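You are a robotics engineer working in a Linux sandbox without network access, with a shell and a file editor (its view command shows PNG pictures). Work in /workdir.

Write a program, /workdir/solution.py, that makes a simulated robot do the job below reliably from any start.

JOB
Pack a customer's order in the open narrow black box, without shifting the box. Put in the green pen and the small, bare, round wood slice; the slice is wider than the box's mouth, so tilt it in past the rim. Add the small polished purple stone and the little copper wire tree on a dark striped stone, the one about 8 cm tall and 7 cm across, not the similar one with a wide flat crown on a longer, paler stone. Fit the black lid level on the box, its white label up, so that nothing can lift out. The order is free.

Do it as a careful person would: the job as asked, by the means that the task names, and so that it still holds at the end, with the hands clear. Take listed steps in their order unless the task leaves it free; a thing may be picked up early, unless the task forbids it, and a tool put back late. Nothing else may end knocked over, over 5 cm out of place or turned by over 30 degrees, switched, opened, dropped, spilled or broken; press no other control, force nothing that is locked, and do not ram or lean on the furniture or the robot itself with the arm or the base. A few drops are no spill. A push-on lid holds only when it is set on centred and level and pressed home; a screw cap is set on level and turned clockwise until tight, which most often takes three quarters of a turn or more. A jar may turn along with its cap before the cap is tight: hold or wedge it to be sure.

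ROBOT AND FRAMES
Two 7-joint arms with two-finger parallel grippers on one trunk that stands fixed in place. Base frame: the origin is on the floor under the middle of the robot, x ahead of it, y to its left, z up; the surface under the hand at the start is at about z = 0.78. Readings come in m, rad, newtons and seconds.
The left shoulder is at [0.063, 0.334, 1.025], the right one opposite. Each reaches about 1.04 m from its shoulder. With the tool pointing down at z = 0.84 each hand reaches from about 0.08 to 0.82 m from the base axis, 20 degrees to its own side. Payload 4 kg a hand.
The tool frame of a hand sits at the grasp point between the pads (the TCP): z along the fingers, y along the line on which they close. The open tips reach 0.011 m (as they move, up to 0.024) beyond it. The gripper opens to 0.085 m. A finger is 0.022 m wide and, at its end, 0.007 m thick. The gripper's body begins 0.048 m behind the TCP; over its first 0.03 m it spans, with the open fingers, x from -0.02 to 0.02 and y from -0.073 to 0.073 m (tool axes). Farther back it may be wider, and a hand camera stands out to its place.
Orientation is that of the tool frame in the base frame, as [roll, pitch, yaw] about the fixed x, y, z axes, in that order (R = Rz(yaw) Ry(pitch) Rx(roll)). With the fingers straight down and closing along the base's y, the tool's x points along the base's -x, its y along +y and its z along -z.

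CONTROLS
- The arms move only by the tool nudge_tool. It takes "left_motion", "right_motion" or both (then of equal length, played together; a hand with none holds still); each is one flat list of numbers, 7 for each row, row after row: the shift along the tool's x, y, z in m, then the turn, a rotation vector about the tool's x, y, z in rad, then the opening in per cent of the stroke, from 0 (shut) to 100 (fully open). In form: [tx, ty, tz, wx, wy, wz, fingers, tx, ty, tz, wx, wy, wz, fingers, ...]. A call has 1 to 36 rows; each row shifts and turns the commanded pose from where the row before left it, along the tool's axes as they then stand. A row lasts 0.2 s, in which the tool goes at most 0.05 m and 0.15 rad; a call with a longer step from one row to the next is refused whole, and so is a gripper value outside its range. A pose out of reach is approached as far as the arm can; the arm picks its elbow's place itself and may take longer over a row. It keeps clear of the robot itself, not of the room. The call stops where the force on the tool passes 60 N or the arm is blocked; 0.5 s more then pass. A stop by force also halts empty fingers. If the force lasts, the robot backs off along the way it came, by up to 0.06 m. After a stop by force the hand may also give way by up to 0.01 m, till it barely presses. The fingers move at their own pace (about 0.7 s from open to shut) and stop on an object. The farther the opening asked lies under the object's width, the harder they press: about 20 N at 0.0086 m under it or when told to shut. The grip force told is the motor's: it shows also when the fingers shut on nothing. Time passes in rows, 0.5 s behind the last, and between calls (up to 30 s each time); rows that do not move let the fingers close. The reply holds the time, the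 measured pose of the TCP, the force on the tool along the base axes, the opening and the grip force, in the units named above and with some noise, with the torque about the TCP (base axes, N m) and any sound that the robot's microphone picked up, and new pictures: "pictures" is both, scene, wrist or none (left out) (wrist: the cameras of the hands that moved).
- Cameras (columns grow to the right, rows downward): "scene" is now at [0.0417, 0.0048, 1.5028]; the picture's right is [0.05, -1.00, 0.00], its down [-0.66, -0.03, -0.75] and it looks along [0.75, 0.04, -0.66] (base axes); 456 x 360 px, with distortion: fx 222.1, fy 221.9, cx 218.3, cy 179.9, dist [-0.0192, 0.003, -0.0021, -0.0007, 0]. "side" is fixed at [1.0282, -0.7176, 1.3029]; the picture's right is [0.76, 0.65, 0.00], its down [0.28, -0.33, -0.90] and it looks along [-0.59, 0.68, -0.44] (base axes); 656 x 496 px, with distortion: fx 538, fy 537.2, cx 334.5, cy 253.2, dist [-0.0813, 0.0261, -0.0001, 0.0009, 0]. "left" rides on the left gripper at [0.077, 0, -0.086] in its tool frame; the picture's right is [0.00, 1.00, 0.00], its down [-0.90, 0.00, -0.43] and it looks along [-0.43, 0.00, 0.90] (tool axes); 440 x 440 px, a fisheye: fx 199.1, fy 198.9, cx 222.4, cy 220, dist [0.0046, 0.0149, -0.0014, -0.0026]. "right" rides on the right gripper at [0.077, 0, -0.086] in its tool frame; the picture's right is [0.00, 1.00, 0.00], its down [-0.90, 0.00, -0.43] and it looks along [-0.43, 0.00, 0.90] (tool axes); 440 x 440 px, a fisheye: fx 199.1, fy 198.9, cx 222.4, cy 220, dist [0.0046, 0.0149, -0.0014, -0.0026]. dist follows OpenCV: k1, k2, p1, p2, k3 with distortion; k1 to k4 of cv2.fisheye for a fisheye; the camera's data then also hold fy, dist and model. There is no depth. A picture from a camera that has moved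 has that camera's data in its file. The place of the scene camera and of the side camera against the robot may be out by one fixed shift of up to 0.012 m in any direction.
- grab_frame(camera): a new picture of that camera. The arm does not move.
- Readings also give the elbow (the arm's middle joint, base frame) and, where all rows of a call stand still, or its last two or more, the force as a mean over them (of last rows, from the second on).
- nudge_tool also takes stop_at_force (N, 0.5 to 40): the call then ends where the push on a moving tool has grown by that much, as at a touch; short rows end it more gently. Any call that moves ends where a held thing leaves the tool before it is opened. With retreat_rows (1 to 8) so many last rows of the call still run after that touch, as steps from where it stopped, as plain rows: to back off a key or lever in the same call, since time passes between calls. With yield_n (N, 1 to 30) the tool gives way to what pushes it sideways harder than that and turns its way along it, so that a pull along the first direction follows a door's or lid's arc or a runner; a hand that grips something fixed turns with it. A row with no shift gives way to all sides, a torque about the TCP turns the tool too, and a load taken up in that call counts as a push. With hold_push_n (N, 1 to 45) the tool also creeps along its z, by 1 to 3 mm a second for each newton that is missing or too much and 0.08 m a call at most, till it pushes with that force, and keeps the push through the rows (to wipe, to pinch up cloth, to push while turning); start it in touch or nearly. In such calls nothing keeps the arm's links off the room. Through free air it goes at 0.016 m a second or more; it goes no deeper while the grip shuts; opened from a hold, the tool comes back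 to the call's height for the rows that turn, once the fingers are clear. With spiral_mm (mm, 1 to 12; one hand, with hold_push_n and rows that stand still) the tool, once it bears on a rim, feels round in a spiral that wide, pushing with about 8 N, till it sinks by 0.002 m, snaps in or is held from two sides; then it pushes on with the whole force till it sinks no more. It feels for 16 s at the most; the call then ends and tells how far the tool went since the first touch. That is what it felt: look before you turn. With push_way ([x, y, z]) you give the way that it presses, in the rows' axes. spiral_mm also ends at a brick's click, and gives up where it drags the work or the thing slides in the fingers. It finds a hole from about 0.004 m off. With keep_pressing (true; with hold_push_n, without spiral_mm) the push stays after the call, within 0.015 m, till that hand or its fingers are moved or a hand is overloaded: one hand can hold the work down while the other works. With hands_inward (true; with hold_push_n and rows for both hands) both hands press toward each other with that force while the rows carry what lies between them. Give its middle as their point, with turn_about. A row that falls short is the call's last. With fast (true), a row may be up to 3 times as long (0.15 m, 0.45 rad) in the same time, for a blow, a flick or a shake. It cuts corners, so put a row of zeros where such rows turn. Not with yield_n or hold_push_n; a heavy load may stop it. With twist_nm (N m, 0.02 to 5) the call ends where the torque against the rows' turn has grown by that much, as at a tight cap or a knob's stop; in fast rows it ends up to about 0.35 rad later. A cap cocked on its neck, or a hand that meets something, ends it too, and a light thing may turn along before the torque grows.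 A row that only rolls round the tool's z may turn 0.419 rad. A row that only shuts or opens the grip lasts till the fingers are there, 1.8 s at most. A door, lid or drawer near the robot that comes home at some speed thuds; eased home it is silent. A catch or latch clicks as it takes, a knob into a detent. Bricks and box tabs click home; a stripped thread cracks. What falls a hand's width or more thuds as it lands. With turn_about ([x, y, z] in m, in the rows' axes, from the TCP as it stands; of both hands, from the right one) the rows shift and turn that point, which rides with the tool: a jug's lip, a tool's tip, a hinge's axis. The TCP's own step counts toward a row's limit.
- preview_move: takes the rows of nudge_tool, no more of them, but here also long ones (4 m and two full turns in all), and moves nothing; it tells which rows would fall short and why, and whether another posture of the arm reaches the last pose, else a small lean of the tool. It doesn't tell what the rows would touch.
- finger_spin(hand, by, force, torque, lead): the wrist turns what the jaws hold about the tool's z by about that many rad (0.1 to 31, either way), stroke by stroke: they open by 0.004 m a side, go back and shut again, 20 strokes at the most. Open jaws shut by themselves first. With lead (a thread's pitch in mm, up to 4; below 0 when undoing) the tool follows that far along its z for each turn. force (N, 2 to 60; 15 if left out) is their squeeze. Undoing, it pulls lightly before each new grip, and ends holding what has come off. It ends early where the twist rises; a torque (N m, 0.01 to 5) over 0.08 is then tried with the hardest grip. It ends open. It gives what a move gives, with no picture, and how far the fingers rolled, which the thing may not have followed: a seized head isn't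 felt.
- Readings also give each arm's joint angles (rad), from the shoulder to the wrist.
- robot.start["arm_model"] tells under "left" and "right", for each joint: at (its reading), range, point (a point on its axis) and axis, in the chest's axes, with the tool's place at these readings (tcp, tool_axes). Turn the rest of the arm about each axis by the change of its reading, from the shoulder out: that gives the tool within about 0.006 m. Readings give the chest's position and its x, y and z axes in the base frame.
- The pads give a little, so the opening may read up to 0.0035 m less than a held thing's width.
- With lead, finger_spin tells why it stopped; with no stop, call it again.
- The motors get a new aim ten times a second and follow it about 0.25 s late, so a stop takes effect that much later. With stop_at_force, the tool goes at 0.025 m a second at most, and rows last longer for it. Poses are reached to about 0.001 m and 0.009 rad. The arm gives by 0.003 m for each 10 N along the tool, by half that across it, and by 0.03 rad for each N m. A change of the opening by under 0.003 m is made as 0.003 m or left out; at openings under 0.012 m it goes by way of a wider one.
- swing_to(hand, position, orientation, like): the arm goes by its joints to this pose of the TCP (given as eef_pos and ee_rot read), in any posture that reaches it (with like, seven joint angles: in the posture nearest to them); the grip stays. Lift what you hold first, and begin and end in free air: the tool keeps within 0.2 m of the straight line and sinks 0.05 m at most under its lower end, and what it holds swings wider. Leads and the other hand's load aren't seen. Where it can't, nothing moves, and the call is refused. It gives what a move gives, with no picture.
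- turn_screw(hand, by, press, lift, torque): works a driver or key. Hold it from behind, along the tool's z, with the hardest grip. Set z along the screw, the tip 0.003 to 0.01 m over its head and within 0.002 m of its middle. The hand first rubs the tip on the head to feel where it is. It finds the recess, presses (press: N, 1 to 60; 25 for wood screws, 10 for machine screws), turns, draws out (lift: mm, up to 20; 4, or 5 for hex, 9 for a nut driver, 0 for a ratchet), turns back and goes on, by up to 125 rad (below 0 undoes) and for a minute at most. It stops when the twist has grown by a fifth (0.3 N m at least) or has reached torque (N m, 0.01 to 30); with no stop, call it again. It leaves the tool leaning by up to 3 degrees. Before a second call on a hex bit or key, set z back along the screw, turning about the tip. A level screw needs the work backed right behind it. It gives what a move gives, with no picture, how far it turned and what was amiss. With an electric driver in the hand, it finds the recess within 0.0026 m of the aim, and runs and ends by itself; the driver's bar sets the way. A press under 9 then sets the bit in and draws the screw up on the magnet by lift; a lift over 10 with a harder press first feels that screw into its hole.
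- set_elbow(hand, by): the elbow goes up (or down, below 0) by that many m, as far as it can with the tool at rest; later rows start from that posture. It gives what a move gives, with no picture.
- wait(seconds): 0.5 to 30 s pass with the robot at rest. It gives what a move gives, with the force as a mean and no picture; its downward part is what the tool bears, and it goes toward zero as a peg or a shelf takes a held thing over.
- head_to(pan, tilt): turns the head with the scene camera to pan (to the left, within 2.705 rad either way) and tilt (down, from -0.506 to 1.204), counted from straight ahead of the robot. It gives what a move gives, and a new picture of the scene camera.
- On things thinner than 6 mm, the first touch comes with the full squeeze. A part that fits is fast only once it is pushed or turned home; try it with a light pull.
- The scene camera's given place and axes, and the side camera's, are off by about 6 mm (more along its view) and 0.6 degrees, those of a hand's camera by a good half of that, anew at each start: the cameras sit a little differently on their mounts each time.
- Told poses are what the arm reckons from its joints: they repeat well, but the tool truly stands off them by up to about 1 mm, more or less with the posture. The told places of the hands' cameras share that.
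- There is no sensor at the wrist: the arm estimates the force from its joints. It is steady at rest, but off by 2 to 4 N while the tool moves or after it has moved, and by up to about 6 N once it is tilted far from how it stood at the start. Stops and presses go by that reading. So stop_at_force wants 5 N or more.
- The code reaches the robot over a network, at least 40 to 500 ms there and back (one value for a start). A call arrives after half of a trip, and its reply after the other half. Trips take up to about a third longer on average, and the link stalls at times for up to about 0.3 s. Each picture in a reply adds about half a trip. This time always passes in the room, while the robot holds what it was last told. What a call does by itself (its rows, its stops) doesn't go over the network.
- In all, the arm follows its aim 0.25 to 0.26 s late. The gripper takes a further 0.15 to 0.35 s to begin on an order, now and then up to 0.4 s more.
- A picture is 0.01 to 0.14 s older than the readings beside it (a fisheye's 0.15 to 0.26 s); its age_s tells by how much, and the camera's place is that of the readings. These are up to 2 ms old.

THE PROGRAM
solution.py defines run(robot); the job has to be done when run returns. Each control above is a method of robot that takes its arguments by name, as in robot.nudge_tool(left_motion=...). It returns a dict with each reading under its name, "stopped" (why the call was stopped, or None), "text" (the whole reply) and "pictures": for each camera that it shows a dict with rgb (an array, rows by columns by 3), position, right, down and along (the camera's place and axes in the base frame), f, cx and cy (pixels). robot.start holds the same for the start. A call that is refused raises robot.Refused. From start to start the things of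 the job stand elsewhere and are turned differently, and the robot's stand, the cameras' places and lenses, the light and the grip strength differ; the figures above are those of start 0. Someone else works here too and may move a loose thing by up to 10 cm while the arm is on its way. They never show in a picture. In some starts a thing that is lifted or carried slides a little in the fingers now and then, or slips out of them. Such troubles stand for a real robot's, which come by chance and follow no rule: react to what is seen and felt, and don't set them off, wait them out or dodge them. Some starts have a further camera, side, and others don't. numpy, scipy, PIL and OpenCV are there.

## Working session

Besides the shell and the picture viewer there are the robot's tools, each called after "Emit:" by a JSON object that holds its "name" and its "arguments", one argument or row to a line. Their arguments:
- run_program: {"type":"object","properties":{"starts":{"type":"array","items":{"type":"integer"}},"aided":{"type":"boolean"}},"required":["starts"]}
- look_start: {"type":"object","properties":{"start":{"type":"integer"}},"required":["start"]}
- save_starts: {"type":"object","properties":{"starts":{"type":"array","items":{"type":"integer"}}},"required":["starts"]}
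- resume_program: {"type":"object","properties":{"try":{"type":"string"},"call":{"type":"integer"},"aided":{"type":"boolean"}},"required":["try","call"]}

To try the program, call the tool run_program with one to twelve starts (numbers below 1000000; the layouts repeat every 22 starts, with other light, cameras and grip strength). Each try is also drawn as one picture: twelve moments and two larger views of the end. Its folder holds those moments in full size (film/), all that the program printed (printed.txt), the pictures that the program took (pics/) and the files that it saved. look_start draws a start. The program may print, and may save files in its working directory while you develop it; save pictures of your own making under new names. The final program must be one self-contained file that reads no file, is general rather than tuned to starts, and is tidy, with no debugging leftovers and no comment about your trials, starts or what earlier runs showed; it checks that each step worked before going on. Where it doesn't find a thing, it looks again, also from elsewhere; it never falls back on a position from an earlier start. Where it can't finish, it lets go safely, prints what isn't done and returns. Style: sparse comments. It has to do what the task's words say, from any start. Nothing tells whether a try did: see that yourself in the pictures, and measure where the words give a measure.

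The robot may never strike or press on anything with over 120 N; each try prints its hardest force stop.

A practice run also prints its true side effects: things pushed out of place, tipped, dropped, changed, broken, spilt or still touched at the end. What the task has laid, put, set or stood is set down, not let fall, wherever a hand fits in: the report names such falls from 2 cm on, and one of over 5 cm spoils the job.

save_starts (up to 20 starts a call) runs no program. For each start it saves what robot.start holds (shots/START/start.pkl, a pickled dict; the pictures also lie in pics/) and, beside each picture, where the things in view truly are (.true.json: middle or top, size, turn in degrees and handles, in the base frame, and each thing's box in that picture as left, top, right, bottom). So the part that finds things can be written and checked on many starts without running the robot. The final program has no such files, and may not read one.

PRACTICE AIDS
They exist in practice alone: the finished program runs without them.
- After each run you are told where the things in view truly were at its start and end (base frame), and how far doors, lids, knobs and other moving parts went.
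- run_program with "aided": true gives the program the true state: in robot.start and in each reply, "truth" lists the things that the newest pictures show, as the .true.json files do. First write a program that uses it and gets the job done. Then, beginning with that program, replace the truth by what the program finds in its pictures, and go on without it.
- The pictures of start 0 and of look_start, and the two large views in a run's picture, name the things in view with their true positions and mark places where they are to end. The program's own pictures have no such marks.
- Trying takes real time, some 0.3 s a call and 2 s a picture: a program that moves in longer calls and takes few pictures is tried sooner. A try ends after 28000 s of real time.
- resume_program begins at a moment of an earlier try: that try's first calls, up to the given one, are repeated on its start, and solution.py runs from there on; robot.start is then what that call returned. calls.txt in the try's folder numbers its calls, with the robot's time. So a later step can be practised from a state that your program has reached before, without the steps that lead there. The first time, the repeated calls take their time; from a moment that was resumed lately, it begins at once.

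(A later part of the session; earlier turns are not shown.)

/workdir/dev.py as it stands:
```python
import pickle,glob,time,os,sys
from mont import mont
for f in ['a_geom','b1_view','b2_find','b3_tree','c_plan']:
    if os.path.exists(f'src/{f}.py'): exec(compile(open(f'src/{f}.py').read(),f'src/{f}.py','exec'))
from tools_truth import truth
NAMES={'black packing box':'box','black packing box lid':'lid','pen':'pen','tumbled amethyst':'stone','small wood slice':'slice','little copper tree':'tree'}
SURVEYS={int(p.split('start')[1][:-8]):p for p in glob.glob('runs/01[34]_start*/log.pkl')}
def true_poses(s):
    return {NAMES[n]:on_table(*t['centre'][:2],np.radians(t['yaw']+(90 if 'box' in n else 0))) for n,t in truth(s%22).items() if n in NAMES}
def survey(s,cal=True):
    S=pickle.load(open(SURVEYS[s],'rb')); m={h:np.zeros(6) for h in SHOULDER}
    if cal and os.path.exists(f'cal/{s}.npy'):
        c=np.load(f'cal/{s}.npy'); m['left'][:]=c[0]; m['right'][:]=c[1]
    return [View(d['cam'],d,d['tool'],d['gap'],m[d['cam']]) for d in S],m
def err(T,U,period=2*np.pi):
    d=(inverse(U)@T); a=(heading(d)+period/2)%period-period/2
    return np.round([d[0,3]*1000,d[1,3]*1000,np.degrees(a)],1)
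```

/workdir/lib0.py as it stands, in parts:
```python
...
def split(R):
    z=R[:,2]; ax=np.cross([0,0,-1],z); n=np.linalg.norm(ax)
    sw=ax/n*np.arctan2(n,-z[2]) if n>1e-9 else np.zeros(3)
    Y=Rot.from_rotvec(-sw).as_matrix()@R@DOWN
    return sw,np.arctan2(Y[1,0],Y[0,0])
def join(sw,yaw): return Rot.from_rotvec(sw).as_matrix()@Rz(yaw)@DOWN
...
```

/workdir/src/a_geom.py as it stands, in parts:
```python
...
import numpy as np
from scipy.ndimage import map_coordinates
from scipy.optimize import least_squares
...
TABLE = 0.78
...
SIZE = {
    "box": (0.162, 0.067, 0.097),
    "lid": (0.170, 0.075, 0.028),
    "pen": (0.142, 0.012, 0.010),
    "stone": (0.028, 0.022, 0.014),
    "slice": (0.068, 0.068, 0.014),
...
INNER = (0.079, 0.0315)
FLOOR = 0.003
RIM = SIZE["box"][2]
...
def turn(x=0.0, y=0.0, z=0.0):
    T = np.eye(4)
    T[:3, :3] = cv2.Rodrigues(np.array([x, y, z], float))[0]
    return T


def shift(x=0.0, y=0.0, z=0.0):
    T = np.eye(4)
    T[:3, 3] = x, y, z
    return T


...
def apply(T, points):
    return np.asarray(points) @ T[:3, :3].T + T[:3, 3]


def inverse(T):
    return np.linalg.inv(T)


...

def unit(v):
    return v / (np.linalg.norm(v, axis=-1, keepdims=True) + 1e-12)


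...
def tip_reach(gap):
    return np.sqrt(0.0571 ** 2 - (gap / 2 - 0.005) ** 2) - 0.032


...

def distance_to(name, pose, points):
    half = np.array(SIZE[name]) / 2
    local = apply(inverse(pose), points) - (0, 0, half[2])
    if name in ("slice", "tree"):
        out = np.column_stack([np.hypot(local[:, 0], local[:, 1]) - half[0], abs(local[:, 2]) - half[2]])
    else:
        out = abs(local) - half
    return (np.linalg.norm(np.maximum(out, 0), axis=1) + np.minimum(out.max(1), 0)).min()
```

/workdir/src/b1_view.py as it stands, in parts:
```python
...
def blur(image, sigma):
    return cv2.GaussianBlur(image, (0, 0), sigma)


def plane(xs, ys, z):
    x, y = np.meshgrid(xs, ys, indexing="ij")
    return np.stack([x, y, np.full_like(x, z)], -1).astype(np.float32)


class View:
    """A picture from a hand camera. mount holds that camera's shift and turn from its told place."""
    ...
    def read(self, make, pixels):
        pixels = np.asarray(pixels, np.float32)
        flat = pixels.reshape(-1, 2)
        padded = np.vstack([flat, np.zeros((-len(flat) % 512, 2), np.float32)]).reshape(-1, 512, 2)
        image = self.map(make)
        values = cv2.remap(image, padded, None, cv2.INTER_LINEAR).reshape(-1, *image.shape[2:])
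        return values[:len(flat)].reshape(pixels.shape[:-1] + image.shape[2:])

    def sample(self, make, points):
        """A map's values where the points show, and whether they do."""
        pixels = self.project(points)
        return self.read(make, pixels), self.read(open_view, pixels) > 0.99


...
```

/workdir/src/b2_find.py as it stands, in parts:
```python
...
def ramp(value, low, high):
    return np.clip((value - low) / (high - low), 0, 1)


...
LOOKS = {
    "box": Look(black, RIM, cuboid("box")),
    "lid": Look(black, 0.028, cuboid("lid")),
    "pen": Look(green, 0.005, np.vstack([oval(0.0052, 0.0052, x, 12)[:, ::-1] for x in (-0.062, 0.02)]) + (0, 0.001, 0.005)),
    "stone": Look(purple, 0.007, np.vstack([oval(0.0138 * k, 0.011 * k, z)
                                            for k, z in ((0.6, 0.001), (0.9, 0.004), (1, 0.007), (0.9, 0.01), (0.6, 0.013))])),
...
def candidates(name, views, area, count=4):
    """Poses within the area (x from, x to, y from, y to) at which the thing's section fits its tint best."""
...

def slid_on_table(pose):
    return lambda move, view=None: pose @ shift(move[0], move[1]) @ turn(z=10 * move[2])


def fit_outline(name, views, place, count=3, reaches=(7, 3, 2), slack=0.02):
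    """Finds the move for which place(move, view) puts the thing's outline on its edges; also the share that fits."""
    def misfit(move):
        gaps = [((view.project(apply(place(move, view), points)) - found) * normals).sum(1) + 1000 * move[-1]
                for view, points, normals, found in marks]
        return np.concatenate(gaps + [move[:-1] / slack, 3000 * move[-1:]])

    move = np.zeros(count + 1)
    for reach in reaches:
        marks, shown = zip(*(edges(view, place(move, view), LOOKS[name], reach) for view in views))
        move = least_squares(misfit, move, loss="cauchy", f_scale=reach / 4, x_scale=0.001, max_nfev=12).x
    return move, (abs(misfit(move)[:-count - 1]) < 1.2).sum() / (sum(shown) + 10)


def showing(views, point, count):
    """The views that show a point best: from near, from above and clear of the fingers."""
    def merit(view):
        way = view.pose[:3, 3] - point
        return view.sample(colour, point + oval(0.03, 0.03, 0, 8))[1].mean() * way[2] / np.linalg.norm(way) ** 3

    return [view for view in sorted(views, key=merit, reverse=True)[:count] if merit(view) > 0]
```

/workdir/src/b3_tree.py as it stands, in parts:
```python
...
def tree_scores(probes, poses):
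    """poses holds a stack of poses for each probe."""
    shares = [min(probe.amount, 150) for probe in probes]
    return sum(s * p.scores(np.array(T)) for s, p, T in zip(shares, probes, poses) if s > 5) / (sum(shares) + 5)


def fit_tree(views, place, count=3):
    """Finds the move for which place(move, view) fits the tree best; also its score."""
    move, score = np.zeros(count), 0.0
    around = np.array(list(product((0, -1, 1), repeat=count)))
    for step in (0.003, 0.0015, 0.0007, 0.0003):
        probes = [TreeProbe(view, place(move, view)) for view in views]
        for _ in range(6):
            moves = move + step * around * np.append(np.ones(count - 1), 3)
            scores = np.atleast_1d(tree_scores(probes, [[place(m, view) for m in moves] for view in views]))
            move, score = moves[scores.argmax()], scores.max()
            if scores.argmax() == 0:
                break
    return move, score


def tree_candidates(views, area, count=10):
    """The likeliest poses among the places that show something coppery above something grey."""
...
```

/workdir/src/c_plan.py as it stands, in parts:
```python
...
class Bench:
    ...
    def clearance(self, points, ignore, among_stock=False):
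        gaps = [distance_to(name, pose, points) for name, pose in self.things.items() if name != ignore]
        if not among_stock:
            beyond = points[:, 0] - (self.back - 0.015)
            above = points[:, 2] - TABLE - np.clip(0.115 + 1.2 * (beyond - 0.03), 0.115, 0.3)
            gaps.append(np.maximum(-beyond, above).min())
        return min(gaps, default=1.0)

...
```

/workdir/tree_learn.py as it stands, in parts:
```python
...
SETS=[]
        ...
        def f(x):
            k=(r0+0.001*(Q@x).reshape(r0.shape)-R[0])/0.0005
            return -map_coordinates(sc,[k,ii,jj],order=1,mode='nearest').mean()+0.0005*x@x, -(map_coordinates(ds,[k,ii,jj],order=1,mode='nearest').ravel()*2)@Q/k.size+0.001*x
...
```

View /workdir/v/a.png

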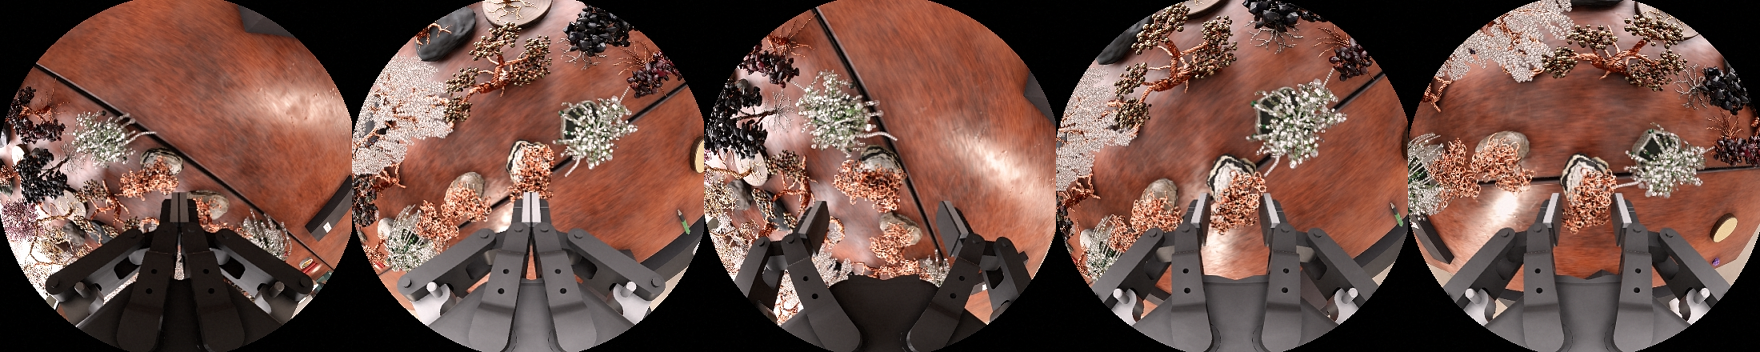

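```bash
cd /workdir && python3 - <<'EOF'
import re
s=open('src/b2_find.py').read()
s=s.replace('''def slid_on_table(pose):
    return lambda move, view=None: pose @ shift(move[0], move[1]) @ turn(z=10 * move[2])


def fit_outline(name, views, place, count=3, reaches=(7, 3, 2), slack=0.02):''','''def fit_outline(name, views, place, slack):''')
s=s.replace("    move = np.zeros(count + 1)\n    for reach in reaches:","    move = np.zeros(len(slack) + 1)\n    for reach in (8, 5, 3, 2):")
s=s.replace("[:-count - 1]","[:-len(move)]")
open('src/b2_find.py','w').write(s)
s=open('src/b3_tree.py').read()
s=s.replace('def fit_tree(views, place, count=3):','def fit_tree(views, place, slack):')
s=s.replace('''    move, score = np.zeros(count), 0.0
    around = np.array(list(product((0, -1, 1), repeat=count)))
''','''    move, score = np.zeros(len(slack)), 0.0
    around = np.array([way for way in product((0, -1, 1), repeat=len(slack)) if np.count_nonzero(way) <= 3])
''')
s=s.replace('''            moves = move + step * around * np.append(np.ones(count - 1), 3)
            scores = np.atleast_1d(tree_scores(probes, [[place(m, view) for m in moves] for view in views]))
''','''            moves = move + step * around
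            scores = tree_scores(probes, [[place(m, view) for m in moves] for view in views])
            scores = scores - 1e-4 * ((moves / slack) ** 2).sum(1)
''')
open('src/b3_tree.py','w').write(s)
EOF
cat > src/b4_locate.py <<'EOF'


# ---------------------------------------------------------------- locating

ENOUGH = {"box": 0.55, "lid": 0.62, "pen": 0.5, "stone": 0.45, "slice": 0.55, "tree": 0.6}
# Fits count a turn as the shift that it gives at this radius.
LEVER = 0.035


def fit(name, views, place, slack):
    slack = np.array(slack)
    return fit_tree(views, place, slack) if name == "tree" else fit_outline(name, views, place, slack)


def refit(name, views, pose):
    """The level pose near the given one that suits the views best, and how well it does."""
    def place(move, view=None):
        return pose @ shift(move[0], move[1]) @ turn(z=move[2] / LEVER)

    near = showing(views, apply(pose, (0, 0, SIZE[name][2] / 2)), 6)
    if not near:
        return pose, 0.0
    move, quality = fit(name, near, place, (0.01, 0.01, 1e-5 if name == "slice" else 0.01))
    if name == "pen":
        grip, shown = zip(*(view.sample(black, apply(place(move), [(x, 0.001, 0.006) for x in (0.028, 0.045)])) for view in near))
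        quality *= 0.5 + 0.5 * (np.sum(np.multiply(grip, shown)) + 0.5) / (np.sum(shown) + 0.7)
    return place(move), quality


def locate(name, views, area):
    guesses = tree_candidates(views, area) if name == "tree" else candidates(name, views, area)
    pose, quality = max((refit(name, views, guess) for guess in guesses), key=lambda f: f[1], default=(None, 0))
    return pose if quality > ENOUGH[name] else None


def in_hand(name, view, held):
    """The thing's pose in the tool frame as the view shows it, or None if it is far from the given one."""
    pads = shift(z=tip_reach(view.gap) - 0.006)

    def slid(move):
        return pads @ shift(*move[:3]) @ turn(0, move[3] / LEVER, move[4] / LEVER) @ inverse(pads) @ held

    move, quality = fit(name, [view], lambda move, view: view.tool @ slid(move), (0.002, 0.0005, 0.001, 0.002, 0.0005))
    return slid(move) if quality > 0.85 * ENOUGH[name] else None


def in_box(name, view, box):
    """Whether the thing's tint shows through the mouth of the box."""
    tint = copper if name == "tree" else LOOKS[name].tint
    mouth = plane(np.arange(-0.075, 0.075, 0.001), np.arange(-0.028, 0.028, 0.001), RIM)
    values, shown = view.sample(tint, apply(box, mouth))
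    return blur(values * shown, 1.5).max() > 0.4


def smooth_table(view):
    brightness = np.log(view.rgb.sum(2) + 60)
    roughness = blur(np.sqrt(abs(brightness - blur(brightness, 1.5))), 1.0) ** 2
    return ramp(roughness, 0.03, 0.018) * blur(view.map(bare_table), 1.0)


def stock_map(views, back, things):
    """Distance to the stock along the back of the bench, below 0 inside it. Free is what bare table shows through."""
    pitch = 0.005
    xs, ys = np.arange(back - 0.025, back + 0.15, pitch), np.arange(-0.7, 0.8, pitch)
    taken = np.zeros((len(xs), len(ys)), bool)
    for z in (0.03, 0.05, 0.07):
        votes = sum(np.multiply(*view.sample(smooth_table, plane(xs, ys, TABLE + z))) for view in views)
        taken |= blur(np.minimum(votes, 1.5), 0.8) < 0.65
    for name, pose in things.items():
        taken &= distances(name, pose, plane(xs, ys, TABLE + 0.005).reshape(-1, 3)).reshape(taken.shape) > 0.006
    taken[-1] = True
    distance = pitch * (distance_transform_edt(~taken) - distance_transform_edt(taken))

    def lookup(points):
        cells = (points[:, :2] - (xs[0], ys[0])).T / pitch
        return map_coordinates(distance, cells, order=1, mode="nearest") + 3 * np.maximum(xs[0] - points[:, 0], 0)

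    return lookup
EOF
python3 - <<'EOF'
s=open('/workdir/src/a_geom.py').read()
s=s.replace("import map_coordinates","import distance_transform_edt, map_coordinates")
s=s.replace("def distance_to(name, pose, points):","def distances(name, pose, points):").replace("    return (np.linalg.norm(np.maximum(out, 0), axis=1) + np.minimum(out.max(1), 0)).min()","    return np.linalg.norm(np.maximum(out, 0), axis=1) + np.minimum(out.max(1), 0)")
s=s.replace("FLOOR = 0.003","FLOOR = 0.004")
s=s.replace('''def unit(v):''','''def angle_of(T):
    return np.arccos(np.clip((np.trace(T[:3, :3]) - 1) / 2, -1, 1))


def attitude_of(T):
    return shift(*-T[:3, 3]) @ T


def unit(v):''')
open('/workdir/src/a_geom.py','w').write(s)
EOF
sed -i "s/'b3_tree','c_plan'/'b3_tree','b4_locate','c_plan'/" dev.py
cat > t17.py <<'EOF'
from dev import *
from tree_learn import SETS
# single close views of the tree
rng=np.random.default_rng(0)
for V,T in SETS:
    out=[]
    for v in V[:10]:
        e=apply(inverse(T),v.pose[:3,3]); P,q=refit('tree',[v],T@shift(*rng.normal(0,0.002,2))@turn(z=rng.normal(0,0.08)))
        out.append('%d°:%s %.2f'%(np.degrees(np.arctan2(np.hypot(*e[:2]),e[2]-0.02)),' '.join('%.0f'%a for a in err(P,T)),q))
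    print(' | '.join(out))
for s,r in ((9,'010_start9'),(13,'010_start13')):
    S=pickle.load(open(f'runs/{r}/log.pkl','rb'))
    if s!=9: continue
    cal=np.load(f'cal/{s}.npy'); B=true_poses(s)['box']
    for d in S:
        v=View(d['cam'],d,d['poses'][d['cam']],d['gaps'][d['cam']],cal[int(d['cam']=='right')]); k,n=d['tag'].split()
        if k in('over','after'):
            P,q=refit('box',[v],B); print(d['tag'],'box',err(P,B),round(q,2),[m for m in('pen','stone','slice','tree') if in_box(m,v,B)])
        if k=='pre' and n!='stone':
            T=true_poses(s)[n]; P,q=refit(n,[v],T); print(d['tag'],err(P,T),round(q,2))
EOF
sed -i 's/distance_to(name, pose, points) for/distances(name, pose, points).min() for/' src/c_plan.py; python3 t17.py
```

```text
0°:1 1 0 0.86 | 0°:-0 1 -1 0.85 | 0°:0 0 -0 0.86 | 0°:-0 1 -1 0.86 | 23°:0 1 0 0.83 | 23°:-0 1 -2 0.81 | 23°:0 1 1 0.86 | 23°:-0 1 2 0.88 | 23°:-0 0 0 0.92 | 23°:0 1 0 0.89
0°:-1 -1 1 0.86 | 1°:-1 -1 -0 0.84 | 0°:-1 -1 -0 0.82 | 0°:-1 -1 -2 0.80 | 25°:-0 -1 0 0.89 | 25°:-1 -1 -0 0.83 | 25°:-1 -1 -0 0.87 | 25°:-1 -1 -0 0.88 | 25°:-1 -1 1 0.90 | 25°:-0 -1 -0 0.89
1°:1 -1 3 0.83 | 1°:-0 -1 0 0.81 | 1°:0 -1 -0 0.80 | 1°:-0 -1 0 0.83 | 25°:-0 -0 1 0.89 | 25°:1 -0 1 0.91 | 25°:0 -1 -0 0.90 | 25°:-0 -1 -1 0.86 | 24°:-0 0 -0 0.84 | 25°:0 0 3 0.89
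pre pen [ 0.5 -0.7 -0.8] 0.77
over pen box [-0.9  0.9 -0.4] 0.87 ['pen', 'slice', 'tree']
after pen box [-1.1  0.6 -0.5] 0.87 ['pen', 'tree']
pre slice [-1.1 -0.2  0. ] 0.86
over slice box [-0.9 -1.1 -0.4] 0.7 ['pen', 'slice', 'tree']
after slice box [-0.7 -1.1 -0.2] 0.86 ['pen', 'slice', 'tree']
pre tree [-0.3 -0.7  0. ] 0.9
over tree box [-0.5 -0.3 -0.3] 0.86 ['slice', 'tree']
after tree box [-1.3  1.  -0.7] 0.91 ['slice', 'tree']
pre lid [ 0.7 -0.1 -0.4] 0.93
over lid box [-0.  0.  0.] 0.0 []
after lid box [-4.7 12.2 -1.2] 0.41 ['slice']
```

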